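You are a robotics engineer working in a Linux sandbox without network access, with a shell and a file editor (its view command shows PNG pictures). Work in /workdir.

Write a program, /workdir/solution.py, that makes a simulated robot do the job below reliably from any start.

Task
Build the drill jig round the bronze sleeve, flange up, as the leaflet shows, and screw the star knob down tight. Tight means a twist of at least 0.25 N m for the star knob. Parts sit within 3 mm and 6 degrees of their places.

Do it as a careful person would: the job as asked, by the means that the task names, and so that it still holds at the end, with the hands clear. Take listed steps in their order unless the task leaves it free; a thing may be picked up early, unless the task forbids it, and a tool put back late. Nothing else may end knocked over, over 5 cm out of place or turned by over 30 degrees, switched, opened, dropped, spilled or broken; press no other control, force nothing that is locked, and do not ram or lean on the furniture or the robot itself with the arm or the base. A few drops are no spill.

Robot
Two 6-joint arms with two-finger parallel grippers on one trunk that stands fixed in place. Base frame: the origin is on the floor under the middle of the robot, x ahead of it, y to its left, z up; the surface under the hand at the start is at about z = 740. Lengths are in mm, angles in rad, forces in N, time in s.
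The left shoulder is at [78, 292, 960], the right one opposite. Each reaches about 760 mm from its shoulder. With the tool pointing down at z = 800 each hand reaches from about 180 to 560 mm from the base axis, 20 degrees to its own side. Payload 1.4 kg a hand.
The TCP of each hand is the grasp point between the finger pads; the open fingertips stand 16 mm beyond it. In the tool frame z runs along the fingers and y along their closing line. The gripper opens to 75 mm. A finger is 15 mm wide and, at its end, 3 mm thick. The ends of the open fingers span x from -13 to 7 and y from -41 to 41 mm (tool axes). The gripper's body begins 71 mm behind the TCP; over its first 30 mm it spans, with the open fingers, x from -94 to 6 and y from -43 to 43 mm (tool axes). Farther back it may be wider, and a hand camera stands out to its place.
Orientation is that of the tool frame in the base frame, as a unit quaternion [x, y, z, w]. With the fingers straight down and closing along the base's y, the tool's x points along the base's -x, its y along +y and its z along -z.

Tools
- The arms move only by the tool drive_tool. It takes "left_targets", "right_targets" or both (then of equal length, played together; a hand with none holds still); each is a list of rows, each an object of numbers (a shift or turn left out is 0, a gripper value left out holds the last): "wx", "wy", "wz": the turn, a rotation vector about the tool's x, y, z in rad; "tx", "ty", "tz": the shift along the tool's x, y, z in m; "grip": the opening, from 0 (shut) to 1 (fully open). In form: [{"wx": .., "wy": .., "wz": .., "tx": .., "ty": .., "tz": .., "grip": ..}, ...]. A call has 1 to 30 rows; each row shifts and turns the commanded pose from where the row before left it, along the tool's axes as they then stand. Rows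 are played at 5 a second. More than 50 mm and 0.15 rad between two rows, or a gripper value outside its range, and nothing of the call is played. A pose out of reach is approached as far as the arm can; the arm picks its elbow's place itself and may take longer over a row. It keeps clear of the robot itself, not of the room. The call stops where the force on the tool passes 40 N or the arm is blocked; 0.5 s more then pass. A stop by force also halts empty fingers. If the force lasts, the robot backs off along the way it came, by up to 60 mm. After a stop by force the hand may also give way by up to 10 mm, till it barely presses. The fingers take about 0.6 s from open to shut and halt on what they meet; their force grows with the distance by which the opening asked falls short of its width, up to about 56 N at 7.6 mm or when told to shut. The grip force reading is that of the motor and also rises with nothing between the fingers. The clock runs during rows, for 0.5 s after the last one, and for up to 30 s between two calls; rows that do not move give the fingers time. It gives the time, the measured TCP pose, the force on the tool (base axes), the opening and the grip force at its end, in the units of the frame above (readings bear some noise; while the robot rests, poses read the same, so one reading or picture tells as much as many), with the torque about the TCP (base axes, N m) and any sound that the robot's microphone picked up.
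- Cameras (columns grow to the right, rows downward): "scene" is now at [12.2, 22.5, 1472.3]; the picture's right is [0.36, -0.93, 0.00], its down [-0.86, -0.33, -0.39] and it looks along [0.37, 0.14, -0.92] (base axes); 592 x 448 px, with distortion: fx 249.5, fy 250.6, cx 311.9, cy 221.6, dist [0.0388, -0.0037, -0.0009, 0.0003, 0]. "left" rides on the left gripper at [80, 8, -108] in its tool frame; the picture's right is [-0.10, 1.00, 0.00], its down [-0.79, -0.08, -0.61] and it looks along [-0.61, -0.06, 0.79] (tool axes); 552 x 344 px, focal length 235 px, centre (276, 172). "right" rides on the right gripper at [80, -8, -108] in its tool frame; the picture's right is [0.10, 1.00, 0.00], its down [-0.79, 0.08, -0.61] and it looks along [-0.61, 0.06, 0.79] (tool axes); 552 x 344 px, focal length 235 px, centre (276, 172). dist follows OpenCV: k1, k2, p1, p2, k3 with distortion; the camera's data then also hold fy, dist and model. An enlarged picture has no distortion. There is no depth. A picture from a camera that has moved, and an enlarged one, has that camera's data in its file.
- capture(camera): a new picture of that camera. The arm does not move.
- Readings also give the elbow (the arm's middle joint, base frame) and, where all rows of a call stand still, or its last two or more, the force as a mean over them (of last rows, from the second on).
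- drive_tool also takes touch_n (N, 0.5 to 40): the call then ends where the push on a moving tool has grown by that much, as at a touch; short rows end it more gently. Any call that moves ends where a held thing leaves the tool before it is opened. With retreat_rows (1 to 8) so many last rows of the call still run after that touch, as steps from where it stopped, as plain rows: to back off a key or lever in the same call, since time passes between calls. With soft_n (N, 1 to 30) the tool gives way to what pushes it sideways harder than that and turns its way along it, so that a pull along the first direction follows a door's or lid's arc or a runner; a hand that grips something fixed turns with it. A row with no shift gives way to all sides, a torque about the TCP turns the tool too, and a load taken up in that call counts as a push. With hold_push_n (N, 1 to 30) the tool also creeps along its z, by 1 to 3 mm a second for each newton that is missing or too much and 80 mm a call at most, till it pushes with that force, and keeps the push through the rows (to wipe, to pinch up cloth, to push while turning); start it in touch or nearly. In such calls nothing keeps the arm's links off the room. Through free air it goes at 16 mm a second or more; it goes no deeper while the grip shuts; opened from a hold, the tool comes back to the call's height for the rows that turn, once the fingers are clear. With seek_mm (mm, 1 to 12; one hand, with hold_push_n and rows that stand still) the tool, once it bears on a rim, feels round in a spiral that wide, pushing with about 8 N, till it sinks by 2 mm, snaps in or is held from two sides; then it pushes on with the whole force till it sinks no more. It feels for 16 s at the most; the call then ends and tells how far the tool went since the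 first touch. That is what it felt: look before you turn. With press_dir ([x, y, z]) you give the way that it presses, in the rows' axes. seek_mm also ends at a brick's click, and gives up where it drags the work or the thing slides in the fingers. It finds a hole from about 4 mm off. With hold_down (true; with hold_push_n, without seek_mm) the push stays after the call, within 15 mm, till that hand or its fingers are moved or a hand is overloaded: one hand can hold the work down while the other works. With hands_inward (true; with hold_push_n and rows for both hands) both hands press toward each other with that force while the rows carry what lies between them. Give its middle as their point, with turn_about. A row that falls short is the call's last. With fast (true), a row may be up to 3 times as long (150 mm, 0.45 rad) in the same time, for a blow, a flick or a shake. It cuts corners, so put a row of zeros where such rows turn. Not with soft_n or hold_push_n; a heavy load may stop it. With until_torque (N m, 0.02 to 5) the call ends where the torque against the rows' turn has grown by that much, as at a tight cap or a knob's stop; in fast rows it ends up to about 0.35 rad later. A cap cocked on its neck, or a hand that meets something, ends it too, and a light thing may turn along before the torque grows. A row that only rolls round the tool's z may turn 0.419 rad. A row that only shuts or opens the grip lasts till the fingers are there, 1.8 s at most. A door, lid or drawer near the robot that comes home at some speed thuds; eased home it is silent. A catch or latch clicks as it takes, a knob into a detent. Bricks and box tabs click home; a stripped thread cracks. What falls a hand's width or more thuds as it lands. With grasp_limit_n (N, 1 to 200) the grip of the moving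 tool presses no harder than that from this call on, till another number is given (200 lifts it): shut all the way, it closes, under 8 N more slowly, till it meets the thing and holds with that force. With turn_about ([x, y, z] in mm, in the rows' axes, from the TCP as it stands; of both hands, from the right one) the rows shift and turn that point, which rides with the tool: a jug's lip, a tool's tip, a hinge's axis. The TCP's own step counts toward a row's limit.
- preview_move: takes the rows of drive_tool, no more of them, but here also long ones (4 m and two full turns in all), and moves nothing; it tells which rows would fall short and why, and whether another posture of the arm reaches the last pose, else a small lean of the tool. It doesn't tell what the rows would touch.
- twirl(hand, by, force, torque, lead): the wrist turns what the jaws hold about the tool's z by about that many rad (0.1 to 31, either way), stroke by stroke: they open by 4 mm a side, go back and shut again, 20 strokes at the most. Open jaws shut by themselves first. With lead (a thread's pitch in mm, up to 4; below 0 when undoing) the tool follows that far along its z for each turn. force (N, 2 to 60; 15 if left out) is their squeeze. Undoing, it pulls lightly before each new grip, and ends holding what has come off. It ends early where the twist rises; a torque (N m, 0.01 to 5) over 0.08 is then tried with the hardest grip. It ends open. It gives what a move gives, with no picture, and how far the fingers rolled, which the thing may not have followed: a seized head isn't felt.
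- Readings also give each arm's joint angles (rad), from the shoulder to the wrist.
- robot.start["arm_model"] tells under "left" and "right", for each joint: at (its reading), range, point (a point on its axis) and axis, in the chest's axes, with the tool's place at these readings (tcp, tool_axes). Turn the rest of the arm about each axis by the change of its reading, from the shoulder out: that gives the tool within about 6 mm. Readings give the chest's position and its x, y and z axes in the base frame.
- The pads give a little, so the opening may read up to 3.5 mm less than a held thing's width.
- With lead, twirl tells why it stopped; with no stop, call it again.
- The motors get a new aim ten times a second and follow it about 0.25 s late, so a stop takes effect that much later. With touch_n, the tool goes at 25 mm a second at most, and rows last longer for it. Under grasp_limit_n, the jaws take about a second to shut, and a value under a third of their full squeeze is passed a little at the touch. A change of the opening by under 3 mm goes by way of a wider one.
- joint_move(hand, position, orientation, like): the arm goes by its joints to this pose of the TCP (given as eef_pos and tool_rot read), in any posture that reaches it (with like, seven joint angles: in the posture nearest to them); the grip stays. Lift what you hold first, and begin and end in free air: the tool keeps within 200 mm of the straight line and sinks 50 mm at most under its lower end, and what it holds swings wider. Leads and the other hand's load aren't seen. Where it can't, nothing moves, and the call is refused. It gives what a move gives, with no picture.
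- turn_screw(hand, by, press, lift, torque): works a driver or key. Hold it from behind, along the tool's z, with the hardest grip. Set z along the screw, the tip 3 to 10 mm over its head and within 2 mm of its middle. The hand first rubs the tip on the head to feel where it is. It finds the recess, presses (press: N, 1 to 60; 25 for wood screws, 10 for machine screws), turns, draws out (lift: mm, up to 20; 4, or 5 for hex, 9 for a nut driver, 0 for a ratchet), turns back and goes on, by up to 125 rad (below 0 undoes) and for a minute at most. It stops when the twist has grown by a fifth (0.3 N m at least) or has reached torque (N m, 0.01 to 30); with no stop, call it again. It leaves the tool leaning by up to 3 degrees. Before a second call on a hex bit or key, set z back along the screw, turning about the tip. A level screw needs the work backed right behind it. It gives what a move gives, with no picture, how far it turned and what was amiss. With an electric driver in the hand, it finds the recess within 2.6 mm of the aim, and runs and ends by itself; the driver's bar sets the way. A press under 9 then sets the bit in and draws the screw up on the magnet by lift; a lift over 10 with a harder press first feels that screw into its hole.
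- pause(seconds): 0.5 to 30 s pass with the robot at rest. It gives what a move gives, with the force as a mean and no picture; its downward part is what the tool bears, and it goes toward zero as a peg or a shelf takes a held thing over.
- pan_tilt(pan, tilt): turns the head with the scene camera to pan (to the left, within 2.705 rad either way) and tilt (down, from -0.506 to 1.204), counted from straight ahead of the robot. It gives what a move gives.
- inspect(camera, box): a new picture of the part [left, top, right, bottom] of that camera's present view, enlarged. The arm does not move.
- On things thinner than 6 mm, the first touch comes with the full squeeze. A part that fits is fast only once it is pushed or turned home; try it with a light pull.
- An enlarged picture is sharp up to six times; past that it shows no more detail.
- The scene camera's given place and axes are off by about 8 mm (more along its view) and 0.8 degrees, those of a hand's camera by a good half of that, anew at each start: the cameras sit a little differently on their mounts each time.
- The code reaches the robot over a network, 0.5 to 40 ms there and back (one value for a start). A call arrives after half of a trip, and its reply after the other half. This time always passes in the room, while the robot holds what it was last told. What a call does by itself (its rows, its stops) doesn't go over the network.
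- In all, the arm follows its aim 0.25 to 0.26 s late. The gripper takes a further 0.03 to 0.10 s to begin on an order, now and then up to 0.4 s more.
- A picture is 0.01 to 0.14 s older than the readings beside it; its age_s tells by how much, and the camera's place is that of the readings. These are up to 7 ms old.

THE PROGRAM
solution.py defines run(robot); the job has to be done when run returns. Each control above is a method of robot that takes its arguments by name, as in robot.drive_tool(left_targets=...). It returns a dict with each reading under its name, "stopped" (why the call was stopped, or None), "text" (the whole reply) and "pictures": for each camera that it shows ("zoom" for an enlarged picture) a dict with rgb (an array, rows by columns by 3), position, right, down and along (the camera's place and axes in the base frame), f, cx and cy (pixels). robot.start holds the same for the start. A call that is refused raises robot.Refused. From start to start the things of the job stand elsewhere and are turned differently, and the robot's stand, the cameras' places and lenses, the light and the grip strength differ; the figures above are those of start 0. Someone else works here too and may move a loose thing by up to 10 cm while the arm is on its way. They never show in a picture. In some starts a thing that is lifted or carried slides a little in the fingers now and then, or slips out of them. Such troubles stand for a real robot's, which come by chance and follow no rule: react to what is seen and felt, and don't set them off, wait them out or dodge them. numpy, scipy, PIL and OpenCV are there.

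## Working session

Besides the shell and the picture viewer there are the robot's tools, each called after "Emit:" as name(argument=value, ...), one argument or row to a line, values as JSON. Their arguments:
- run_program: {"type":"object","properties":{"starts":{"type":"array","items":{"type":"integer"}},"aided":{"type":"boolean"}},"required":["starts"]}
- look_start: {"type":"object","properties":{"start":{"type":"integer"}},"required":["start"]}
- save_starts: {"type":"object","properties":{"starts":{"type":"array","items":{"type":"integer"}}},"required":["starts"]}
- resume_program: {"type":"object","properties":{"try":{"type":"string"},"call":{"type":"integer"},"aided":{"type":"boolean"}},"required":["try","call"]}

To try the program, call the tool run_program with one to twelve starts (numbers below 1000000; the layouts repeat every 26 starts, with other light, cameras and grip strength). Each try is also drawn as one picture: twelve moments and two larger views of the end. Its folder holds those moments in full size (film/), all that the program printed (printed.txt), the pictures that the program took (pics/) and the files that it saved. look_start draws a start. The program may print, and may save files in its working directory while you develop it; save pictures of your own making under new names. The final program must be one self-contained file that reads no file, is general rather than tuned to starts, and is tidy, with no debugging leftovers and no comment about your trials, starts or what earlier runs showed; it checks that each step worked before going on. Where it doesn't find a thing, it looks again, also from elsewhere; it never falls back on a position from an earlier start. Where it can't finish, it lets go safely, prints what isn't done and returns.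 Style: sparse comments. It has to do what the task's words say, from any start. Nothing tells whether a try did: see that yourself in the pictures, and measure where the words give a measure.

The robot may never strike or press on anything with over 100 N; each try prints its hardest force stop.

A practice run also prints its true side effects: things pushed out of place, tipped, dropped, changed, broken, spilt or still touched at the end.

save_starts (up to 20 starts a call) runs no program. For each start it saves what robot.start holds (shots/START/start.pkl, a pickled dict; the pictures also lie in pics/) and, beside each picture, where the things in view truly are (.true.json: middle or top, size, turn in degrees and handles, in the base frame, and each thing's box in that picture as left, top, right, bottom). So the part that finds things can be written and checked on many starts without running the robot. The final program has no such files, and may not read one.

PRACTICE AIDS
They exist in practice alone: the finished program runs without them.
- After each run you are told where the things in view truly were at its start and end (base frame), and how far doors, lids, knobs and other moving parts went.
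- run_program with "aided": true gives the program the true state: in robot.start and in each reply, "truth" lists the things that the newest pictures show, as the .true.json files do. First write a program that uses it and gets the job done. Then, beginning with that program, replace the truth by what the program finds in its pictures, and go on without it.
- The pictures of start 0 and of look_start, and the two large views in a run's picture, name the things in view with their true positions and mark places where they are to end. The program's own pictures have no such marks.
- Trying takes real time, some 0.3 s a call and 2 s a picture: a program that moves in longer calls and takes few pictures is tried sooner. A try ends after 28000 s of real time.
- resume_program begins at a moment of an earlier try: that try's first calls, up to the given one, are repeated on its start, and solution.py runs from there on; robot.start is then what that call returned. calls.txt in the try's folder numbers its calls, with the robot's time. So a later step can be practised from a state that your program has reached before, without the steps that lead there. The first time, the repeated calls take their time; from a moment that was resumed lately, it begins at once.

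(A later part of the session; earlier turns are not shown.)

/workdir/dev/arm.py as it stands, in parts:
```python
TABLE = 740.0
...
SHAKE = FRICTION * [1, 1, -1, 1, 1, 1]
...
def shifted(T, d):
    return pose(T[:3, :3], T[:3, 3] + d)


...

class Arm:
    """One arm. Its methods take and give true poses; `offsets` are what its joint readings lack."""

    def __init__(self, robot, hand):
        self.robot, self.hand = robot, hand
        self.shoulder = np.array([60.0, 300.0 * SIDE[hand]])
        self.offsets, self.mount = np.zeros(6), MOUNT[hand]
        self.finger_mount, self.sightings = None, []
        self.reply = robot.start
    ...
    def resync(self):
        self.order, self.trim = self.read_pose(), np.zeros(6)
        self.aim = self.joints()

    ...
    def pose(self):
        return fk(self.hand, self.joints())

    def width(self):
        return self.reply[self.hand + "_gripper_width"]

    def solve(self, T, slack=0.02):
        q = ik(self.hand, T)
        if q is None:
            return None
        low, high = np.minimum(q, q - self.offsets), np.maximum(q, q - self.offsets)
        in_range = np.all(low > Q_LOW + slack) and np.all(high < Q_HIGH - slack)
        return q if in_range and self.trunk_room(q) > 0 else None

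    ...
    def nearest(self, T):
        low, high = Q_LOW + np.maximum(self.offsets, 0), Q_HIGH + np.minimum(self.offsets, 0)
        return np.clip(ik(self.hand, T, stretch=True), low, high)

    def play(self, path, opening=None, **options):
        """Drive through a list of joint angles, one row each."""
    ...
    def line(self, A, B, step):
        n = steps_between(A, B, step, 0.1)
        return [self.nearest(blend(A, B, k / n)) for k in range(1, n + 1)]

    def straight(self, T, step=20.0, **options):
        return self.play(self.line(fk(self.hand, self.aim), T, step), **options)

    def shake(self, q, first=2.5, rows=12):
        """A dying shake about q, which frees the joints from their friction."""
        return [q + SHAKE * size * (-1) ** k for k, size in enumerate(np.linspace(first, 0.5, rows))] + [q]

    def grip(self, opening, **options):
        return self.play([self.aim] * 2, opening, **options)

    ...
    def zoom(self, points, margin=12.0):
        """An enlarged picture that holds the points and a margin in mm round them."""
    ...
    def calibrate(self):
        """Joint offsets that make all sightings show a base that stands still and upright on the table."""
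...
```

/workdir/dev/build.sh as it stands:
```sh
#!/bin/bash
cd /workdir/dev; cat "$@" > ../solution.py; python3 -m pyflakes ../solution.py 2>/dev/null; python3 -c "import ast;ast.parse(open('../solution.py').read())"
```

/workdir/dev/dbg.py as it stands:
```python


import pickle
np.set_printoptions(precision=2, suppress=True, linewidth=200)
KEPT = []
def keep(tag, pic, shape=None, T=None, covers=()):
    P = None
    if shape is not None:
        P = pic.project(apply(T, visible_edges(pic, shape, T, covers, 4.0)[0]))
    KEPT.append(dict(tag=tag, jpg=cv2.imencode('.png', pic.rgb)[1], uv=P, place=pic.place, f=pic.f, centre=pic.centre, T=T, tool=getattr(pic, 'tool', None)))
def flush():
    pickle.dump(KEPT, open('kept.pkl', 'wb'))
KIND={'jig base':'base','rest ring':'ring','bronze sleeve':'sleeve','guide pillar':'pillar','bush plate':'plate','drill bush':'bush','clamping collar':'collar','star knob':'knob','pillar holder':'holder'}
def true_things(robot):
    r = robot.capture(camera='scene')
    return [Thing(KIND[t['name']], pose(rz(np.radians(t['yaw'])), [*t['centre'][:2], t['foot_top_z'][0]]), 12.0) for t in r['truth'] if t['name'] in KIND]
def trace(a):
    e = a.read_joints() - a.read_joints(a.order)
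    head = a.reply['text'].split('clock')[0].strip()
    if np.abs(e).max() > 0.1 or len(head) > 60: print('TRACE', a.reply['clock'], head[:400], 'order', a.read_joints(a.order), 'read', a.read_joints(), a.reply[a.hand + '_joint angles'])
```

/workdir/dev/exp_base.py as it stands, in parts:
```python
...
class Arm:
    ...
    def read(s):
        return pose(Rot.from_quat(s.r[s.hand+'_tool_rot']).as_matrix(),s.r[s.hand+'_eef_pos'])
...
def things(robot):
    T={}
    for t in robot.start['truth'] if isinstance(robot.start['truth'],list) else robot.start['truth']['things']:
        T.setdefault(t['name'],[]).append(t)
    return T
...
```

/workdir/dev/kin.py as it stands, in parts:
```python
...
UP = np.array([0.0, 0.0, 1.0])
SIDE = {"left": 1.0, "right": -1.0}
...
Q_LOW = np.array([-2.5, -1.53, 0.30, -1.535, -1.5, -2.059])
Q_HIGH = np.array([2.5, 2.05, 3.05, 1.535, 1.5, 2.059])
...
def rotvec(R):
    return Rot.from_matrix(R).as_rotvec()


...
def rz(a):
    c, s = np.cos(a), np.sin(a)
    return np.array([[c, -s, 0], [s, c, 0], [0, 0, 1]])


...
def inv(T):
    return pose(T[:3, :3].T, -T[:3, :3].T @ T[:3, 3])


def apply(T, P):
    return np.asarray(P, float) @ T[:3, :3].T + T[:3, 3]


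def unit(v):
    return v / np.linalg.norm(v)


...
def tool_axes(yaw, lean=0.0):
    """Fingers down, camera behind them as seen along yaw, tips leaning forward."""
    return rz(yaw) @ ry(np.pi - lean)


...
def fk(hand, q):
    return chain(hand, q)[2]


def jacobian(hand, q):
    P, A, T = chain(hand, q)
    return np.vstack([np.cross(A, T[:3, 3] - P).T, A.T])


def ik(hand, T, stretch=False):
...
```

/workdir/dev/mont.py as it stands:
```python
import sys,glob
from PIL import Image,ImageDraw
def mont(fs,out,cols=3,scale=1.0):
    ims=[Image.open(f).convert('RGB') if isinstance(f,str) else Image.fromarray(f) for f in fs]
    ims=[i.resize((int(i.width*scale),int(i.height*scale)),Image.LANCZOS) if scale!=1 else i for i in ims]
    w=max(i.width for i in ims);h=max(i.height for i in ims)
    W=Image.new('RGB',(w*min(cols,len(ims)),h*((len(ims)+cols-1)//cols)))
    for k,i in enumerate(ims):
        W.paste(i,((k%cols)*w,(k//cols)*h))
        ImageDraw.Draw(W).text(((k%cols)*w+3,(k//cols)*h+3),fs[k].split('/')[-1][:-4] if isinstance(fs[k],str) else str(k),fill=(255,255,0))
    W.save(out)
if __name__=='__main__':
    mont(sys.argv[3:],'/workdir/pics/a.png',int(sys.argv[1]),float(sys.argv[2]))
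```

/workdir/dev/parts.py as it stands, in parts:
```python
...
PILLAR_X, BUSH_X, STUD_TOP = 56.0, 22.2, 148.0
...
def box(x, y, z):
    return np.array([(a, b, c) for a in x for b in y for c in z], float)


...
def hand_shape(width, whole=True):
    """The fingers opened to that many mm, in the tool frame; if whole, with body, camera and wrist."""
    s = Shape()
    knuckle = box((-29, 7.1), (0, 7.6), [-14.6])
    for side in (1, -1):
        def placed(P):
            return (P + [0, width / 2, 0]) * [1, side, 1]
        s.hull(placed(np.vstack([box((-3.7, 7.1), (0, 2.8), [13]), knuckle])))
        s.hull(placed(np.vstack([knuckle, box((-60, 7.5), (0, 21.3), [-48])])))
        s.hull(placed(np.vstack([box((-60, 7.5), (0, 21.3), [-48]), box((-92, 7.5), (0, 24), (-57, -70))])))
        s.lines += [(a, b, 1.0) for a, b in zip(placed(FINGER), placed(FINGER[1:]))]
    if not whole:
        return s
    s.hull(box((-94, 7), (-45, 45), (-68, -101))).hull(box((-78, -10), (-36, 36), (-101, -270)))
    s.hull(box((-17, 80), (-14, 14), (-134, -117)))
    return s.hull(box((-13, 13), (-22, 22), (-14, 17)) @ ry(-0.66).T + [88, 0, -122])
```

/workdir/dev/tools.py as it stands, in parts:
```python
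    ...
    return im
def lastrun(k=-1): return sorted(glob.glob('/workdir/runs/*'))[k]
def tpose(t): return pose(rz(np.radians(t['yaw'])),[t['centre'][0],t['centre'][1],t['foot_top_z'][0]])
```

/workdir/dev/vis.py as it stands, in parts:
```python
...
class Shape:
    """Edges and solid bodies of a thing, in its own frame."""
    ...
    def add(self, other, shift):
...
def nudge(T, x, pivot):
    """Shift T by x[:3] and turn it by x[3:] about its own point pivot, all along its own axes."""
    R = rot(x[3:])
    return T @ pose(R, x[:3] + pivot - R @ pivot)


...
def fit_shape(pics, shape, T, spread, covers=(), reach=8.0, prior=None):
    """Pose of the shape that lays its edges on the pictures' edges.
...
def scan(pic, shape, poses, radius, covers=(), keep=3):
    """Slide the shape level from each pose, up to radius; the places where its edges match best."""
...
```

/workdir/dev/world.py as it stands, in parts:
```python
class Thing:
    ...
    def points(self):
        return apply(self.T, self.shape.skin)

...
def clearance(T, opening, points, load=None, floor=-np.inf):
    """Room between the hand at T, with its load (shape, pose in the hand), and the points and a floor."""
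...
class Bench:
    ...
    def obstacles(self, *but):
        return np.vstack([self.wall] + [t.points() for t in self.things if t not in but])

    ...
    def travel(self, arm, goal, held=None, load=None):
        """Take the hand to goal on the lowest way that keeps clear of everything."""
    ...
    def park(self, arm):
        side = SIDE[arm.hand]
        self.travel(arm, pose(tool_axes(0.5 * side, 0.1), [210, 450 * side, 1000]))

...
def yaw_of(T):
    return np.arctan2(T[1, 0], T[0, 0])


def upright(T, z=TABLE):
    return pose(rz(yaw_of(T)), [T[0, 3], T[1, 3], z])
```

```bash
cd /workdir/dev; python3 - <<'E'
s=open('arm.py').read()
a=s.index('    def shake(self'); b=s.index('    def grip(self')
s=s[:a]+'''    def ease(self, T, step=2.5, size=1.2):
        """A slow straight move with a tremble that keeps the joints from sticking."""
        path = self.line(fk(self.hand, self.aim), T, step)
        return self.play(tremble(path + path[-1:] * 3, size, size))

    def settle(self, T, tip=(0, 0, 0), within=0.6, level=2.0, first=2.4):
        """Come to rest at T, till the point tip of the tool is that near its place sideways and in height."""
        q = self.nearest(T)
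        T = fk(self.hand, q)
        path = self.line(fk(self.hand, self.aim), T, 10) + tremble([q] * int(first * 5), first, 0.5)
        for _ in range(7):
            if not self.play(path):
                return False
            now = self.pose()
            miss = apply(now, tip) - apply(T, tip)
            turn = np.linalg.norm(rotvec(now[:3, :3].T @ T[:3, :3]))
            if np.hypot(*miss[:2]) < within and abs(miss[2]) < level and turn < 0.015:
                break
            self.trim = np.clip(self.trim + 0.8 * (q - self.joints()), -0.1, 0.1)
            path = tremble([q] * 4, 1.3, 0.9)
        return True

'''+s[b:]
s=s.replace('''class Arm:''','''def tremble(path, first, last):
    sizes = np.linspace(first, last, len(path))
    return [q + SHAKE * size * (-1) ** k for k, (q, size) in enumerate(zip(path, sizes))] + [path[-1]]


class Arm:''')
s=s.replace("return self.play([self.aim] * 2, opening, **options)","return self.play([self.aim] * 4, opening, **options)")
open('arm.py','w').write(s)
s=open('parts.py').read()
s=s.replace("box((-3.7, 7.1), (0, 2.8), [13])","box((-3.7, 7.1), (0, 2.8), [15 if whole else 13])")
open('parts.py','w').write(s)
E
cat > job.py <<'E'


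class Setback(Exception):
    """A step went wrong in a way that calls for a new look and another go."""


# Per kind: width between the fingers, height of the fingertips over its foot, turn after which it looks the same.
GRIPS = {"base": (19, 66, 0), "ring": (42, 2.5, 0), "sleeve": (58, 47, 0), "pillar": (21, 62, 0),
         "plate": (50, 2.5, np.pi), "bush": (17, 13.6, 0), "collar": (24, 11, 0), "knob": (41, 11, np.pi / 3)}
# The leaflet's steps: kind, place on the base (x, height of its foot), heights where it has to find a hole or pin.
STEPS = [("ring", 0, 20, (STUD_TOP, 90)), ("sleeve", 0, 32, (STUD_TOP, 90)),
         ("pillar", PILLAR_X, 6.5, (20,)), ("pillar", -PILLAR_X, 6.5, (20,)),
         ("plate", 0, 94, (STUD_TOP, 107.5)), ("bush", BUSH_X, 94.4, (106,)), ("bush", -BUSH_X, 94.4, (106,)),
         ("collar", 0, 106, (STUD_TOP,)), ("knob", 0, 132, (STUD_TOP,))]
PINCH = np.array([1.0, 0.0, 7.0])
LEANS = np.radians([10, 0, -13, 20, 28, 36, 44, 50])


def grasp_for(kind, lean):
    """The upright part's pose in the tool frame."""
    R = tool_axes(0, lean)
    drop = -((np.array([[7, 0, 15], [-3.7, 0, 15]]) - PINCH) @ R.T)[:, 2].min()
    return inv(pose(R, (GRIPS[kind][1] + drop) * UP - R @ PINCH))


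def turned(T, yaw):
    return pose(rz(yaw), T[:3, 3])


class Job(Bench):
    def __init__(self, robot):
        super().__init__(robot)
        self.jig = self.busy = None

    def use(self, arm):
        if self.busy not in (None, arm):
            self.park(self.busy)
        self.busy = arm
        if not arm.sightings:
            self.tune(arm)

    def tune(self, arm):
        stand = self.calibrate(arm, self.jig)
        if stand is None:
            raise Setback("the base was not seen")
        self.park(arm)
        self.survey()
        stand[:] = self.jig.T, 4.0, 0.015
        arm.calibrate()

    def strain(self, arm, places, grasp, opening, thing, fine=None):
        """The cost of holding a part at each of these poses, infinite if the arm cannot."""
        tools = [P @ inv(grasp) for P in places]
        joints = [arm.solve(T) for T in tools]
        if any(q is None for q in joints):
            return np.inf
        joints = np.array(joints)
        cost = 4 * max(0, 0.8 - joints[:, 2].min()) + 0.3 * np.abs(joints[:, 5]).max() ** 2 / 2
        cost += 6 * max(0, 0.12 - min((joints - Q_LOW).min(), (Q_HIGH - joints).min()))
        others = self.obstacles(thing, fine)
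        room = min(clearance(T, opening, others) for T in tools)
        low = min(apply(T, hand_shape(75).skin[-24:])[:, 2].min() for T in tools) - TABLE
        own = min(clearance(T, opening, apply(P, thing.shape.skin)) for T, P in zip(tools[:1], places))
        tight = min(clearance(T, opening - 8, fine.points()) for T in tools) if fine else 10
        if min(room - 2, low - 6, own - 1, tight - 1) < 0:
            return np.inf
        return cost + 0.15 * max(0, 20 - room) + 0.3 * max(0, 7 - tight)

    def yaws(self, kind, T):
        period = GRIPS[kind][2]
        return yaw_of(T) + np.arange(0, 6.28, period) if period else np.radians(np.arange(0, 360, 15))

    def best_pick(self, arm, thing, lean, T=None):
        """Cost and yaw of the best way to take a part that stands at T."""
        T = thing.T if T is None else T
        grasp, lift = grasp_for(thing.kind, lean), 22 if thing.kind == "pillar" else 8
        return min((self.strain(arm, [turned(T, yaw), shifted(turned(T, yaw), lift * UP)], grasp, self.gape(thing), thing), yaw)
                   for yaw in self.yaws(thing.kind, T))

    def best_fit(self, arm, thing, lean, step):
        kind, x, seat, entries = step
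        if kind == "knob" and lean:
            return np.inf, 0
        heights = np.linspace(seat, entries[0] + 10, 2 + int((entries[0] - seat) / 40))
        yaws = self.yaws(kind, self.jig.T) if kind == "plate" else np.radians(np.arange(0, 360, 15))
        return min((self.strain(arm, [pose(rz(yaw), apply(self.jig.T, [x, 0, z])) for z in heights],
                                grasp_for(kind, lean), min(GRIPS[kind][0] + 16, 75), thing, self.jig), yaw) for yaw in yaws)

    def gape(self, thing):
        return min(GRIPS[thing.kind][0] + 22, 75)

    def fit_options(self, thing, step):
        """Cost, arm, lean and yaw of each way to put the part on the jig."""
        out = []
        for arm in self.arms.values():
            for lean in LEANS:
                cost, yaw = self.best_fit(arm, thing, lean, step)
                steep = max(0, lean - (0.55 if thing.kind == "pillar" else 0.36))
                if cost < np.inf and steep < (0.4 if thing.kind == "pillar" else 0.15):
                    out.append((cost + abs(lean - 0.15) + 6 * steep + 0.5 * (arm is not self.busy), arm, lean, yaw))
        return out

    def direct(self, thing, options, T=None):
        plans = [(cost + self.best_pick(arm, thing, lean, T)[0], arm, lean, yaw) for cost, arm, lean, yaw in options]
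        return min(plans, key=lambda p: p[0], default=(np.inf,))

    def locate(self, arm, thing, radius):
        """Find a thing within radius of its supposed place with the hand's camera."""
        pic = arm.zoom(thing.points(), 0.8 * radius + 4)
        covers = self.covers(pic, arm, thing)
        T = upright(thing.T, thing.T[2, 3])
        period = GRIPS.get(thing.kind, (0, 0, np.pi))[2] or np.pi * (thing is self.jig)
        turns = (0,) if radius < 10 or not period else np.arange(-0.5, 0.5, 0.25) * period if period < 2 else (-0.12, 0, 0.12)
        lifts = (0,) if radius < 10 else (-8, 0, 8)
        starts = [U for _, U in scan(pic, thing.shape, [T @ pose(rz(a), z * UP) for a in turns for z in lifts], radius, covers)]
        spread = [radius, radius, min(radius / 2, 5), 0.008, 0.008, 0.2 if period else 1e-4]
        fit = max((fit_shape([pic], thing.shape, U, spread, covers, 10) for U in starts + [T]), key=lambda f: f.support)
        keep("locate " + thing.kind, pic, thing.shape, fit.T, covers)
        print("  locate", thing.kind, "%.2f" % fit.support, fit.seen, fit.T[:3, 3], fit.T[:3, 3] - T[:3, 3])
        if fit.support < 0.5 or fit.seen < 25:
            raise Setback(f"the {thing.kind} is not where it was")
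        thing.T, thing.doubt = fit.T, 3.0

    def regard(self, arm, thing, lean, yaw):
        """Bring the open hand near a thing and find it."""
        tool = turned(thing.T, yaw) @ inv(grasp_for(thing.kind, lean))
        back = 50 + (thing.shape.height - GRIPS[thing.kind][1])
        arm.opening = 75
        self.travel(arm, shifted(tool, -back * unit(tool[:3, 2] - UP * 0.5)))
        self.locate(arm, thing, 12 + 2 * thing.doubt)

    def pick(self, arm, thing, lean):
        """Take hold of a standing part; gives its pose in the hand."""
        self.regard(arm, thing, lean, self.best_pick(arm, thing, lean)[1])
        cost, yaw = self.best_pick(arm, thing, lean)
        if cost == np.inf:
            raise Setback(f"the {thing.kind} is out of reach")
        grasp = grasp_for(thing.kind, lean)
        if GRIPS[thing.kind][2]:
            yaw -= yaw_of(thing.T)

        def tool():
            return turned(thing.T, yaw + (yaw_of(thing.T) if GRIPS[thing.kind][2] else 0)) @ inv(grasp)

        over = min(thing.shape.height - GRIPS[thing.kind][1], 42) + 10
        near = shifted(tool(), over * UP)
        arm.opening = self.gape(thing)
        self.travel(arm, near)
        arm.settle(near, PINCH, 2.0, 4.0)
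        self.locate(arm, thing, 6)
        arm.settle(shifted(tool(), 9 * UP), PINCH, 1.5, 3.0, first=1.4)
        arm.settle(tool(), PINCH, 0.9, 1.5, first=1.2)
        print("  at grasp", arm.pose()[:3, 3] - tool()[:3, 3])
        grasp = inv(arm.pose()) @ tool() @ grasp
        grasp[1, 3] = 0
        arm.grip(GRIPS[thing.kind][0] + 5)
        arm.grip(0, grasp_limit_n=200)
        print("  width", arm.width(), arm.reply[arm.hand + "_finger_force"])
        if abs(arm.width() - GRIPS[thing.kind][0] + 1) > 4:
            arm.grip(75)
            arm.straight(near)
            raise Setback(f"the fingers missed the {thing.kind}")
        return grasp

    def check_hold(self, arm, thing):
        if arm.width() < GRIPS[thing.kind][0] - 6:
            raise Setback(f"the {thing.kind} slipped out")

    def view_load(self, arm, thing, grasp, covers=()):
        """The held part's pose in the hand, as the camera shows it."""
        self.check_hold(arm, thing)
        pic = arm.zoom(apply(arm.pose() @ grasp, thing.shape.skin), 7)
        covers = [(hand_shape(int(round(arm.width())), False), pic.tool, 0.8), *covers]
        spread = [4, 1, 4, 0.012, 0.1, 0.03 if GRIPS[thing.kind][2] else 1e-4]
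        T = pic.tool @ grasp
        fit = fit_shape([pic], thing.shape, T, spread, covers, 14)
        if fit.support < 0.65:
            tilts = [nudge(T, np.array([0, 0, z, 0, a, 0]), apply(inv(grasp), PINCH)) for a in (-0.3, -0.15, 0, 0.15, 0.3) for z in (-8, -4, 0, 4)]
            fit = max([fit] + [fit_shape([pic], thing.shape, U, spread, covers, 10) for _, U in scan(pic, thing.shape, tilts, 9, covers, 4)],
                      key=lambda f: f.support)
        keep("load " + thing.kind, pic, thing.shape, fit.T, covers)
        D = inv(T) @ fit.T
        print("  load %.2f" % fit.support, fit.seen, D[:3, 3], np.degrees(rotvec(D[:3, :3])))
        return inv(pic.tool) @ fit.T if fit.support > 0.4 else grasp

    def lift(self, arm, thing, grasp):
        start = arm.pose()
        if thing.kind == "pillar":
            arm.ease(shifted(start, 26 * UP))
        clear = fk(arm.hand, arm.nearest(shifted(start, 42 * UP)))
        arm.straight(clear, 8)
        self.check_hold(arm, thing)
        arm.settle(clear, PINCH, 3.0, 4.0, first=1.5)
        print("  trim", arm.trim * 1000, arm.reply[arm.hand + "_contact_force"])
        return self.view_load(arm, thing, grasp)

    def view_jig(self, arm, load=None):
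        """Find the jig anew; gives the tool's pose in that picture."""
        jig = self.jig
        pic = arm.zoom(jig.points(), 4 + jig.doubt)
        covers = self.covers(pic, arm, jig, *([load[0]] if load else []))
        if load:
            covers.append((load[0].shape, pic.tool @ load[1], 1.0))
        T = upright(jig.T, jig.T[2, 3])
        starts = [T] + [U for _, U in scan(pic, jig.shape, [shifted(T, z * UP) for z in (-5, 0, 5)], 8 + 2 * jig.doubt, covers, 2) if jig.doubt > 2]
        fit = max((fit_shape([pic], jig.shape, U, [6, 6, 4, 0.006, 0.006, 0.04], covers, 8) for U in starts), key=lambda f: f.support)
        keep("jig", pic, jig.shape, fit.T, covers)
        print("  jig %.2f" % fit.support, fit.seen, fit.T[:3, 3] - jig.T[:3, 3], np.degrees(fit.T[:2, 2]), "sd", np.sqrt(np.diag(fit.cov))[:3])
        if fit.support < 0.4 or fit.seen < 30:
            raise Setback("the jig is not where it was")
        jig.T, jig.doubt = fit.T, 2.0
        return pic.tool

    def insert(self, arm, thing, grasp, step, yaw):
        """Thread the held part on to its seat; gives its pose in the hand."""
        kind, x, seat, entries = step
        spin = yaw - yaw_of(self.jig.T)
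        if kind == "plate":
            spin = np.pi * np.round(spin / np.pi)

        def tool(z, dx=0.0, dy=0.0):
            return self.jig.T @ pose(rz(spin), [x, 0, z]) @ pose(p=[dx, dy, 0]) @ inv(grasp)

        def part(T=None):
            return pose(rz(-spin)) @ pose(p=[-x, 0, 0]) @ inv(self.jig.T) @ (arm.pose() if T is None else T) @ grasp

        def look():
            nonlocal grasp
            grasp = self.view_load(arm, thing, grasp, [(self.jig.shape, self.jig.T, 1.0)])
            D = part(self.view_jig(arm, (thing, grasp)))
            print("  part at", D[:3, 3], np.degrees(rotvec(D[:3, :3])))
            return D

        self.jig.doubt = max(self.jig.doubt, 4.0)
        self.travel(arm, tool(entries[0] + 20), thing, (thing.shape, grasp))
        arm.settle(tool(entries[0] + 20), grasp[:3, 3], 3.0, 4.0)
        look()
        for entry in entries:
            loose = entry == STUD_TOP and kind in ("ring", "sleeve")
            for attempt, (dx, dy) in enumerate([(0, 0), (0, 0), (1.5, 0), (-1.5, 0), (0, 1.5), (0, -1.5), (3, 0), (-3, 0)]):
                if part()[2, 3] > entry + 25:
                    arm.ease(tool(entry + 10), 4.0)
                for _ in range(4):
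                    arm.settle(tool(entry + 4, dx, dy), grasp[:3, 3], first=1.3)
                    D = look()
                    if np.hypot(D[0, 3] - dx, D[1, 3] - dy) < (2.0 if loose else 0.9) and np.linalg.norm(rotvec(D[:3, :3])) < 0.017:
                        break
                arm.ease(tool(entry - 11, dx, dy), 1.5)
                self.check_hold(arm, thing)
                print("  pushed", attempt, part()[:3, 3] - entry * UP, arm.reply[arm.hand + "_contact_force"])
                if kind == "knob" or part()[2, 3] < entry - 4:
                    break
                look()
                arm.ease(tool(entry + 6))
            else:
                raise Setback(f"the {kind} does not go in")
        if kind == "knob":
            look()
            return grasp
        for push in (7, 14, 24):
            arm.ease(tool(seat - push), 3.0, 1.2 + push / 30)
            D = look()
            if D[2, 3] < seat + 1.5:
                return grasp
        raise Setback(f"the {kind} sticks")

    def release(self, arm, thing):
        here = arm.pose()
        arm.trim = np.zeros(6)
        arm.play([arm.nearest(here)] * 2)
        arm.grip(min(GRIPS[thing.kind][0] + 9, 75))
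        arm.ease(shifted(here, 20 * UP), 4.0)

    def leave_jig(self, arm):
        here = fk(arm.hand, arm.aim)
        arm.straight(shifted(here, max(self.jig.T[2, 3] + STUD_TOP + 35 - here[2, 3], 20) * UP), 10)
        arm.grip(75)

    def assemble(self, step):
        kind, x, seat, entries = step
        loose = [t for t in self.things if t.kind == kind]
        options = self.fit_options(loose[0], step)
        if not options:
            raise Setback("no arm reaches the jig")
        (cost, *plan), thing = min(((self.direct(t, options), t) for t in loose), key=lambda p: p[0][0])
        if cost == np.inf:
            raise Setback("needs a ferry")
        arm, lean, yaw = plan
        print(kind, arm.hand, "cost %.1f" % cost, np.degrees([lean, yaw]), "t", arm.reply["clock"])
        if not arm.sightings:
            self.use(arm)
            return self.assemble(step)
        self.use(arm)
        grasp = self.lift(arm, thing, self.pick(arm, thing, lean))
        grasp = self.insert(arm, thing, grasp, step, yaw)
        if kind == "knob":
            return self.screw(arm, thing, grasp)
        self.release(arm, thing)
        self.leave_jig(arm)
        self.things.remove(thing)
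        self.fitted.append(step)
        self.jig.shape = Shape(120).add(self.jig.shape, (0, 0, 0)).add(thing.shape, (x, 0, seat))
        self.view_jig(arm)
E
cat > e9.py <<'E'
def survey(self):
    new=true_things(self.robot); old=self.jig
    self.things=[t for t in new if t.kind=='base' or np.hypot(*(t.T[:2,3]-[u for u in new if u.kind=='base'][0].T[:2,3]))>62]
    self.jig=[t for t in self.things if t.kind=='base'][0]
    if old: self.jig.shape=old.shape
Job.survey=survey
def screw(self,arm,thing,grasp):
    for k in range(3):
        r=arm.reply=self.robot.twirl(hand=arm.hand,by=31.0,force=25,torque=0.5,lead=1.5); print(r['text'].replace('\n',' | ')[:1500])
        arm.resync(); arm.opening=75
        pic=arm.zoom(apply(self.jig.T,[[0,0,150]]),45); keep('twirl',pic)
Job.screw=screw
def run(robot):
    j=Job(robot); j.fitted=[]
    for a in j.arms.values(): j.park(a)
    robot.pan_tilt(pan=0.1,tilt=1.0); j.survey()
    try:
        for step in STEPS:
            for k in range(3):
                try: j.assemble(step); break
                except Setback as e:
                    print('SETBACK',e)
                    if j.busy is None or j.busy.width()<70 or k==2: raise
                    j.park(j.busy); j.survey()
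    except Setback: pass
    finally: flush()
E
./build.sh kin.py vis.py parts.py arm.py world.py job.py dbg.py e9.py; cd ..; python3 -c "import solution"
```

```text
(no output)
```

Emit:
run_program(
  starts=[0],
  aided=true,
)

```text
start 0: the program ran to its end; ended at 900 s after 528 calls; force stops 0; side effects: jig bush is still touched; picture: runs/018_start0/film.png
truly, at the start (base frame, mm): jig base middle [319.0, 145.0, 814.0], turned -171.0 degrees; rest ring middle [464.0, 63.0, 746.0], turned 159.0 degrees; bronze sleeve middle [504.0, 238.0, 771.0], turned -69.0 degrees; guide pillar middle [529.0, -174.0, 796.0], turned -92.0 degrees; drill bush middle [327.0, -195.0, 752.0], turned -138.0 degrees; guide pillar middle [526.0, -230.0, 796.0], turned -92.0 degrees; drill bush middle [402.0, 7.0, 752.0], turned 160.0 degrees; bush plate middle [433.0, 356.0, 746.0], turned -41.0 degrees; clamping collar middle [368.0, -50.0, 753.0], turned -83.0 degrees; star knob middle [600.0, -243.0, 753.0], turned 175.0 degrees; pillar holder middle [525.0, -258.0, 750.0], turned -92.0 degrees
truly, at the end (base frame, mm): jig base middle [319.0, 145.0, 814.0], turned -171.0 degrees; rest ring middle [319.0, 145.0, 766.0], turned -112.0 degrees; bronze sleeve middle [319.0, 145.0, 803.0], turned -99.0 degrees; guide pillar middle [264.0, 137.0, 796.0], turned -63.0 degrees; drill bush middle [343.0, 148.0, 847.0], turned -78.0 degrees; guide pillar middle [375.0, 154.0, 796.0], turned -79.0 degrees; drill bush middle [298.0, 141.0, 847.0], turned -172.0 degrees; bush plate middle [320.0, 145.0, 840.0], turned 9.0 degrees; clamping collar middle [368.0, -50.0, 753.0], turned -83.0 degrees; star knob middle [600.0, -243.0, 753.0],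 turned 175.0 degrees; pillar holder middle [517.0, -259.0, 750.0], turned -89.0 degrees
  8.71 743.44] [-1.35  0.76  2.28]
  at grasp [ 0.06 -0.33  0.11]
  width 15.0 55.8
  trim [ 3.13 -9.67 -4.22  2.55  5.19  3.37] [1.8, -0.7, 0.5]
  load 0.73 345 [-1.46 -0.29 -0.5 ] [-0.68 -0.94  0.  ]
  load 0.67 350 [-0.67 -0.04  0.39] [-0.22  0.35  0.  ]
  jig 0.81 446 [ 0.19  0.29 -0.47] [-0.15  0.15] sd [0.21 0.06 0.18]
  part at [ -0.49  -1.83 128.47] [-0.63  0.21 -0.2 ]
  load 0.74 350 [-0.22  0.08  0.16] [0.18 0.02 0.  ]
  jig 0.79 419 [-0.6  -0.52 -0.18] [-0.07  0.18] sd [0.24 0.06 0.18]
  part at [  0.9   -0.38 109.96] [ 0.14 -0.15  0.01]
  load 0.73 350 [ 0.06  0.01 -0.04] [ 0.07 -0.04  0.  ]
  jig 0.79 426 [ 0.15  0.45 -0.08] [-0.05  0.2 ] sd [0.24 0.06 0.18]
  part at [  0.41  -0.68 109.53] [ 0.21 -0.18  0.1 ]
  pushed 0 [ -1.71   0.37 -10.3 ] [-4.2, 2.0, -0.4]
  load 0.76 291 [-0.26 -0.08  0.26] [-0.25 -0.16 -0.  ]
  jig 0.78 392 [ 0.22  0.74 -0.24] [-0.01 -0.09] sd [0.24 0.07 0.18]
  part at [-1.02 -0.39 95.74] [-0.7  -0.19 -1.04]
  jig 0.80 688 [ 0.5  -0.84  0.59] [-0.16  0.12] sd [0.18 0.04 0.16]
bush left cost 1.5 [20.  0.] t 826.1
  locate bush 0.76 199 [ 327.33 -198.71  745.93] [ 0.33 -3.71  5.93]
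  locate bush 0.71 447 [ 329.28 -197.08  748.76] [1.94 1.63 2.84]
  at grasp [ 0.13  2.21 -2.51]
  width 14.7 56.1
  trim [ -0.43  -9.12 -11.09   8.84  -0.04  -3.43] [-1.5, 2.8, -1.9]
  load 0.71 358 [-4.69 -0.35 -5.7 ] [-0.93 -0.91 -0.07]
  load 0.75 344 [-0.64 -0.08  0.39] [-0.29  0.35  0.  ]
  jig 0.70 554 [-0.25  0.86  0.04] [-0.13  0.17] sd [0.16 0.06 0.16]
  part at [  1.43  -3.52 128.67] [-0.4  -0.07 -0.14]
  load 0.79 197 [-0.33  0.14  0.39] [ 0.49 -0.51  0.  ]
  jig 0.72 506 [-0.17  0.06 -0.13] [-0.13  0.12] sd [0.16 0.05 0.15]
  part at [  1.4   -0.62 110.48] [ 0.41 -0.63  0.12]
  load 0.78 212 [-0.31 -0.02  0.21] [-0.02  0.16  0.  ]
  jig 0.72 512 [0.5  0.53 0.04] [-0.17  0.08] sd [0.15 0.05 0.15]
  part at [  0.27  -0.43 109.59] [-0.13  0.24  0.07]
  pushed 0 [ -1.1    1.47 -10.17] [-2.8, 1.0, 0.0]
  load 0.84 145 [-0.06 -0.06  0.06] [-0.15  0.03 -0.  ]
  jig 0.72 601 [-0.35  0.02 -0.58] [-0.05  0.04] sd [0.13 0.05 0.11]
  part at [ 0.39  0.37 96.06] [-0.37 -0.21 -0.28]
  load 0.83 144 [-0.02  0.05  0.  ] [ 0.11  0.04 -0.  ]
  jig 0.72 603 [-0.19  0.1  -0.28] [-0.03  0.01] sd [0.13 0.05 0.11]
  part at [ 0.44  0.29 96.05] [-0.24 -0.52 -0.21]
  load 0.83 145 [-0.36 -0.    0.18] [-0.02  0.42 -0.  ]
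  jig 0.73 603 [ 0.68 -0.01 -0.5 ] [0. 0.] sd [0.13 0.05 0.11]
  part at [ 0.18  0.19 96.13] [-0.21  0.15 -0.47]
SETBACK the bush sticks
```

```bash
cd /workdir; grep -v '^cal' runs/018_start0/printed.txt | head -150 | cut -c1-110 | sed 's/ sd .*//'
```

```text
ring left cost 1.9 [-13. 345.] t 3.6
fingers left 0.96 [-2.25 -0.4  -0.15]
ring left cost 1.4 [-13. 345.] t 64.0
  locate ring 0.86 384 [463.24  64.63 742.62] [-0.76  1.63  2.62]
  locate ring 0.82 709 [464.38  64.67 744.46] [1.14 0.04 1.84]
  at grasp [ 0.56 -0.41 -0.14]
  width 40.9 55.4
  trim [ -0.72 -13.68  -7.62   7.27  -6.01   1.94] [-5.9, 4.4, -2.4]
  load 0.83 663 [-0.96 -0.05 -0.42] [ 0.08 -0.75 -0.  ]
  load 0.82 663 [-0.   -0.01  0.01] [-0.07  0.04 -0.  ]
  jig 0.81 301 [-2.28  3.34  2.53] [0.26 0.24]
  part at [  4.19  -3.33 166.08] [ 0.43 -0.52  0.31]
  load 0.81 664 [ 0.01 -0.01 -0.01] [-0.06 -0.   -0.  ]
  jig 0.81 296 [-0.19 -0.23  0.18] [0.19 0.29]
  part at [  1.7    0.04 152.48] [-0.11 -0.1   0.12]
  pushed 0 [ 0.24  0.01 -9.35] [4.3, -1.1, -1.2]
  load 0.83 539 [-0.06  0.01  0.1 ] [0.04 0.16 0.  ]
  jig 0.83 355 [-0.26 -0.02  0.21] [0.18 0.33]
  part at [ 1.46  0.4  94.48] [0.16 0.2  0.18]
  load 0.82 542 [ 0.02  0.01 -0.04] [ 0.05 -0.06 -0.  ]
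  jig 0.84 355 [-0.05 -0.21  0.15] [0.16 0.32]
  part at [ 1.15  0.46 93.9 ] [0.22 0.17 0.19]
  load 0.83 539 [-0.02 -0.01  0.04] [-0.05  0.07  0.  ]
  jig 0.84 356 [-0.03 -0.16 -0.09] [0.16 0.33]
  part at [ 1.57  0.39 94.2 ] [0.18 0.27 0.15]
  load 0.82 543 [ 0.02  0.01 -0.02] [ 0.03 -0.06 -0.  ]
  jig 0.84 349 [-0.25  0.05 -0.17] [0.15 0.31]
  part at [ 1.82  0.02 93.5 ] [-0.01  0.04 -0.02]
  pushed 0 [ 0.13  0.17 -9.52] [0.2, 0.2, -1.1]
  load 0.77 307 [0.19 0.02 0.17] [ 0.02 -0.97 -0.  ]
  jig 0.87 364 [-0.05 -0.02  0.1 ] [0.11 0.41]
  part at [ 0.24 -0.13 19.55] [ 0.06 -0.63 -0.3 ]
  jig 0.82 712 [ 0.46 -0.16 -0.17] [0.17 0.4 ]
sleeve left cost 0.0 [ 10. 330.] t 165.3
  locate sleeve 0.75 394 [504.78 244.42 740.7 ] [0.78 6.42 0.7 ]
  locate sleeve 0.75 635 [504.63 242.25 742.13] [-0.15 -2.17  1.43]
  at grasp [ 0.4  -0.28 -0.36]
  width 57.2 56.2
  trim [ -1.34 -40.95 -31.21  20.33   0.36  -0.63] [2.6, -0.7, -6.3]
  load 0.78 638 [-1.82  0.13 -0.24] [ 0.13 -0.77 -0.  ]
  load 0.79 636 [-0.07 -0.02  0.04] [-0.    0.03  0.  ]
  jig 0.79 774 [ 4.06 -0.43 -1.66] [-0.34  0.49]
  part at [ -0.87  -1.37 172.35] [-0.13  0.29 -0.4 ]
  load 0.77 635 [ 0.    0.01 -0.02] [-0.    0.01 -0.  ]
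  jig 0.81 738 [-0.44  0.1   0.05] [-0.36  0.51]
  part at [  1.57  -0.47 151.43] [-0.09  0.09  0.02]
  pushed 0 [-0.56  0.04 -9.7 ] [3.8, -2.5, -4.1]
  load 0.77 636 [ 0.03  0.09 -0.05] [ 0.09 -0.02  0.  ]
  jig 0.82 564 [-0.84  0.1   0.24] [-0.13  0.26]
  part at [ 1.53  1.27 92.69] [-0.03 -0.04  0.14]
  load 0.76 636 [ 0.02 -0.01 -0.01] [-0.02 -0.01 -0.  ]
  jig 0.82 558 [-0.22  0.15  0.15] [-0.14  0.26]
  part at [ 1.2  -0.18 93.58] [0.04 0.11 0.2 ]
  load 0.77 636 [-0.01 -0.01 -0.02] [-0.    0.01 -0.  ]
  jig 0.82 562 [ 0.27 -0.24 -0.07] [-0.16  0.2 ]
  part at [ 1.07 -0.12 94.  ] [ 0.06 -0.01  0.15]
  load 0.77 636 [0.01 0.   0.02] [ 0. -0.  0.]
  jig 0.82 565 [-0.37  0.02 -0.15] [-0.15  0.22]
  part at [ 1.19  0.09 94.36] [ 0.11 -0.   -0.09]
  pushed 0 [-0.89  0.38 -9.09] [1.2, 0.4, -4.3]
  load 0.79 508 [-0.28  0.23  0.15] [ 0.18  0.1  -0.  ]
  jig 0.79 405 [-0.37  0.43 -0.29] [0.03 0.24]
  part at [-0.24  0.46 32.18] [0.27 0.16 0.08]
  jig 0.77 835 [ 0.57 -0.46 -0.3 ] [-0.32  0.57]
pillar right cost 1.1 [10. 90.] t 6.0
fingers right 0.96 [-4.38 -2.35  9.57]
pillar right cost 0.5 [10. 90.] t 325.8
  locate pillar 0.74 184 [ 524.15 -180.05  741.59] [-4.85 -6.05 -4.41]
  locate pillar 0.77 297 [ 524.06 -180.8   742.59] [-0.09 -0.75  1.  ]
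  at grasp [-0.94 -1.33 -3.57]
  width 20.1 55.9
  trim [  0.18 -20.56  -8.26   2.01   1.48  -0.32] [5.6, 1.3, -2.9]
  load 0.75 259 [-1.04  0.14 -2.84] [0.17 0.3  0.  ]
tight travel -0.8
  load 0.68 264 [-0.21  0.05  0.03] [0.02 0.16 0.  ]
  jig 0.74 750 [-3.07 -3.46  1.66] [ 0.14 -0.23]
  part at [ 1.32 -2.36 38.58] [-0.06  0.6   0.52]
  load 0.70 264 [-0.31 -0.01  0.26] [ 0.01 -0.05 -0.  ]
  jig 0.74 795 [0.68 0.02 0.23] [ 0.11 -0.22]
  part at [-0.62  0.38 22.71] [ 0.17 -0.19  0.16]
  pushed 0 [ 0.15  0.2  -7.76] [0.8, 1.4, -1.4]
  load 0.73 215 [-1.48 -0.08  0.14] [-0.02  0.78  0.  ]
  jig 0.71 716 [-0.01 -0.58 -0.68] [ 0.16 -0.11]
  part at [-0.48 -0.08  5.86] [-0.15  0.16 -0.43]
  jig 0.70 1045 [ 0.17  0.85 -0.46] [ 0.11 -0.23]
pillar right cost 0.6 [28. 15.] t 406.9
  locate pillar 0.73 161 [ 520.76 -239.34  743.36] [-5.24 -9.34 -2.64]
  locate pillar 0.72 238 [ 519.83 -238.36  743.21] [-0.93  0.98 -0.15]
  at grasp [0.66 0.35 0.39]
  width 20.2 56.0
  trim [ -0.28 -25.01  -9.38 -18.76   1.06   3.11] [-1.5, -0.7, -4.0]
  load 0.67 247 [ 0.13  0.4  -0.61] [ 0.11  0.54 -0.  ]
  load 0.69 113 [ 0.82  0.02 -0.19] [-0.03 -0.14 -0.  ]
  jig 0.69 495 [-1.47 -0.7   0.29] [ 0.04 -0.22]
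  part at [ 2.49  3.24 36.44] [ 0.15 -0.08  1.  ]
  load 0.71 81 [-0.32 -0.03  0.65] [-0.1  -0.86 -0.  ]
  jig 0.70 566 [ 0.39 -0.68  0.25] [ 0.02 -0.09]
  part at [-0.85  0.44 24.  ] [-0.05 -0.77 -0.3 ]
  load 0.71 84 [ 1.76 -0.22 -0.36] [-0.16 -0.79  0.  ]
  jig 0.69 545 [-0.59  0.36 -0.43] [ 0.02 -0.1 ]
  part at [ 1.72 -0.91 22.21] [-0.28 -0.68 -0.19]
  load 0.71 98 [ 0.61 -0.14 -0.12] [-0.1  -0.14  0.  ]
  jig 0.69 571 [ 0.33 -0.04  0.4 ] [ 0.03 -0.09]
  part at [-0.43 -0.63 22.8 ] [-0.23 -0.12  0.24]
  pushed 0 [ 3.2   0.12 -3.24] [0.9, 0.2, -1.3]
  load 0.70 83 [-0.27 -0.02 -0.07] [-0.01  0.29  0.  ]
  jig 0.69 557 [-0.4   0.16 -0.44] [ 0.09 -0.06]
  part at [ 2.99 -0.06 17.04] [-0.05 -0.67 -0.07]
  load 0.72 85 [ 0.42 -0.03  0.18] [-0.04 -0.64  0.  ]
  jig 0.69 539 [-0.31  0.3  -0.03] [ 0.02 -0.11]
  part at [ 1.33  0.62 25.75] [-0.09 -0.75  0.04]
  load 0.72 94 [-0.12 -0.08 -0.2 ] [-0.03  0.46  0.  ]
  jig 0.69 559 [ 0.92 -0.8   0.13] [ 0.03 -0.04]
  part at [-1.17  0.72 24.78] [ 0.01  0.23 -0.05]
  load 0.70 91 [-0.2   0.04  0.18] [ 0.02 -0.18 -0.  ]
  jig 0.69 556 [-0.13  0.37  0.35] [ 0.04 -0.08]
  part at [ 0.22 -0.39 22.85] [-0.1  -0.24  0.04]
  pushed 1 [ 2.3   0.42 -3.76] [-2.7, -4.9, -2.8]
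  load 0.73 76 [-1.38  0.07  0.  ] [ 0.05  0.97 -0.  ]
  jig 0.69 556 [-0.92  0.25 -0.47] [ 0.04 -0.05]
  part at [ 1.7  -0.02 16.59] [ 0.23  0.3  -0.65]
  load 0.68 87 [ 0.65 -0.05  0.05] [-0.04 -0.59 -0.  ]
  jig 0.69 551 [ 1.37 -0.95  0.47] [ 0.06 -0.08]
  part at [ 0.63  2.1  23.37] [ 0.06 -0.53  0.25]
  load 0.71 90 [ 0.12 -0.09 -0.01] [-0.06 -0.01 -0.  ]
  jig 0.68 532 [-0.28  0.85 -0.07] [-0.01 -0.16]
  part at [ 2.59 -0.06 24.76] [0.14 0.01 0.07]
  load 0.70 100 [ 0.47 -0.   -0.02] [-0.01 -0.31  0.  ]
  jig 0.69 530 [ 0.13 -0.56 -0.3 ] [ 0.05 -0.15]
  part at [ 1.71  0.32 24.83] [ 0.02 -0.36  0.03]
  pushed 2 [ 3.25  0.48 -2.91] [0.3, 0.2, -1.9]
  load 0.71 93 [-1.59  0.12  0.09] [ 0.09  0.97 -0.  ]
  jig 0.69 547 [-0.4  -0.08 -0.15] [ 0.04 -0.04]
  part at [ 1.8  0.2 17.3] [ 0.47  0.43 -0.3 ]
  load 0.69 94 [ 0.48 -0.04  0.16] [-0.01 -0.61 -0.  ]
  jig 0.68 573 [ 0.13 -0.02  0.17] [ 0.02 -0.  ]
  part at [-1.36 -0.5  23.36] [-0.02 -0.63  0.18]
  pushed 3 [ 1.71  3.17 -0.62] [1.0, 0.8, -0.6]
  load 0.74 61 [-0.53  0.04 -0.23] [0.   0.85 0.  ]
  jig 0.71 559 [-0.13  0.3  -0.32] [ 0.07 -0.01]
  part at [ 1.12  3.38 19.71] [ 0.52 -0.24  0.01]
  load 0.75 71 [ 0.21 -0.09  0.12] [-0.04 -0.4   0.  ]
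  jig 0.70 535 [-0.38  0.15  0.26] [ 0.03 -0.07]
  part at [ 0.94  1.77 25.31] [ 0.01 -0.51 -0.01]
  load 0.73 70 [-0.75  0.07 -0.04] [0.04 0.54 0.  ]
  jig 0.69 555 [ 0.11 -0.11  0.24] [ 0.07 -0.04]
  part at [-1.18  1.8  22.56] [-0.08  0.56  0.01]
  load 0.74 72 [ 0.5  -0.05 -0.15] [-0.04 -0.07 -0.  ]
  jig 0.70 538 [-0.01  0.62  0.1 ] [ 0.04 -0.11]
  part at [ 0.47  1.64 25.51] [-0.06 -0.11  0.09]
```

```bash
cd /workdir/dev; cat > kv.py <<'E'
"""kv.py RUN pattern|indices... : montage of kept pictures with fitted edges"""
import sys,pickle,glob,cv2,numpy as np,re
from mont import mont
from PIL import Image,ImageDraw
run=sorted(glob.glob('/workdir/runs/'+sys.argv[1]+'*'))[-1] if not sys.argv[1].endswith('$') else '/workdir/runs/'+sys.argv[1][:-1]
K=pickle.load(open(run+'/kept.pkl','rb'))
if len(sys.argv)==2: print(' '.join('%d:%s'%(i,k['tag'].replace(' ','_')) for i,k in enumerate(K))); sys.exit()
cols,scale=int(sys.argv[2]),float(sys.argv[3]); ims=[]
for a in sys.argv[4:]:
    raw=a.endswith('r'); a=a.rstrip('r'); k=K[int(a)]; im=cv2.imdecode(k['jpg'],1)
    im=(255*np.clip(im/max(np.percentile(im,99),1),0,1)**.7).astype('u1'); im=cv2.resize(im,None,fx=scale,fy=scale,interpolation=cv2.INTER_AREA if scale<1 else cv2.INTER_CUBIC)
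    if k['uv'] is not None and not raw:
        for u,v in k['uv']*scale:
            if 0<=u<im.shape[1] and 0<=v<im.shape[0]: im[int(v),int(u)]=(0,255,0)
    cv2.putText(im,a+' '+k['tag'],(16,14),0,.45,(255,255,0),1); ims.append(im)
mont(ims,'/workdir/pics/a.png',cols)
E
python3 kv.py 018 | tr ' ' '\n' | grep -n -E 'locate|bush' | tail -26 | cut -d: -f2- | tr '\n' ' '; cat > t.py <<'E'
for f in ['kin','vis','tools']: exec(open(f+'.py').read())
O=pickle.load(open('err1.pkl','rb'))
for run in sorted({o['run'] for o in O}):
  for h in SIDE:
    D=[o for o in O if o['run']==run and o['h']==h]
    tau=np.array([(lambda J:np.r_[J[:3].T@o['F']/1000+J[3:].T@o['M']])(jacobian(h,ik(h,o['read']))) for o in D]); e=np.array([ik(h,o['read'])-ik(h,o['cmd']) for o in D])
    print(h,[round(np.polyfit(e[:,j],tau[:,j],1)[0],1) for j in range(6)],np.array([np.corrcoef(e[:,j],tau[:,j])[0,1] for j in range(6)]),tau.std(0))
E
python3 t.py
```

```text
6:locate_ring 7:locate_ring 24:locate_sleeve 25:locate_sleeve 48:locate_pillar 49:locate_pillar 58:locate_pillar 59:locate_pillar 100:locate_plate 101:locate_plate 140:locate_bush 141:locate_bush 142:load_bush 143:load_bush 145:load_bush 147:load_bush 149:load_bush 152:locate_bush 153:locate_bush 154:load_bush 155:load_bush 157:load_bush 159:load_bush 161:load_bush 163:load_bush 165:load_bush left [np.float64(19.2), np.float64(-23.6), np.float64(70.1), np.float64(-16.5), np.float64(3.2), np.float64(1.5)] [ 0.38 -0.62  0.67 -0.24  0.2   0.1 ] [0.22 0.36 1.07 0.67 0.14 0.1 ]
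right [np.float64(63.7), np.float64(-22.9), np.float64(85.4), np.float64(-27.2), np.float64(-4.1), np.float64(4.4)] [ 0.67 -0.32  0.54 -0.19 -0.24  0.2 ] [0.33 0.93 1.67 1.29 0.1  0.14]
left [np.float64(29.2), np.float64(-26.4), np.float64(103.7), np.float64(-45.8), np.float64(5.2), np.float64(1.1)] [ 0.49 -0.57  0.79 -0.53  0.31  0.05] [0.23 0.51 1.34 0.87 0.15 0.15]
right [np.float64(53.3), np.float64(-13.8), np.float64(49.0), np.float64(-29.7), np.float64(-0.8), np.float64(10.7)] [ 0.6  -0.25  0.43 -0.32 -0.07  0.5 ] [0.34 0.74 1.42 1.07 0.1  0.13]
left [np.float64(16.9), np.float64(-14.5), np.float64(82.4), np.float64(-55.8), np.float64(2.8), np.float64(-9.1)] [ 0.27 -0.35  0.67 -0.51  0.22 -0.42] [0.3  0.55 1.3  1.02 0.1  0.15]
right [np.float64(48.2), np.float64(-2.4), np.float64(0.5), np.float64(5.0), np.float64(0.1), np.float64(8.3)] [ 0.47 -0.04  0.01  0.04  0.01  0.29] [0.36 1.   1.68 1.45 0.09 0.18]
```

```bash
cd /workdir/dev; python3 kv.py 018 3 0.9 152 153 154 140 141 142 59 60 64
```

```text
(no output)
```

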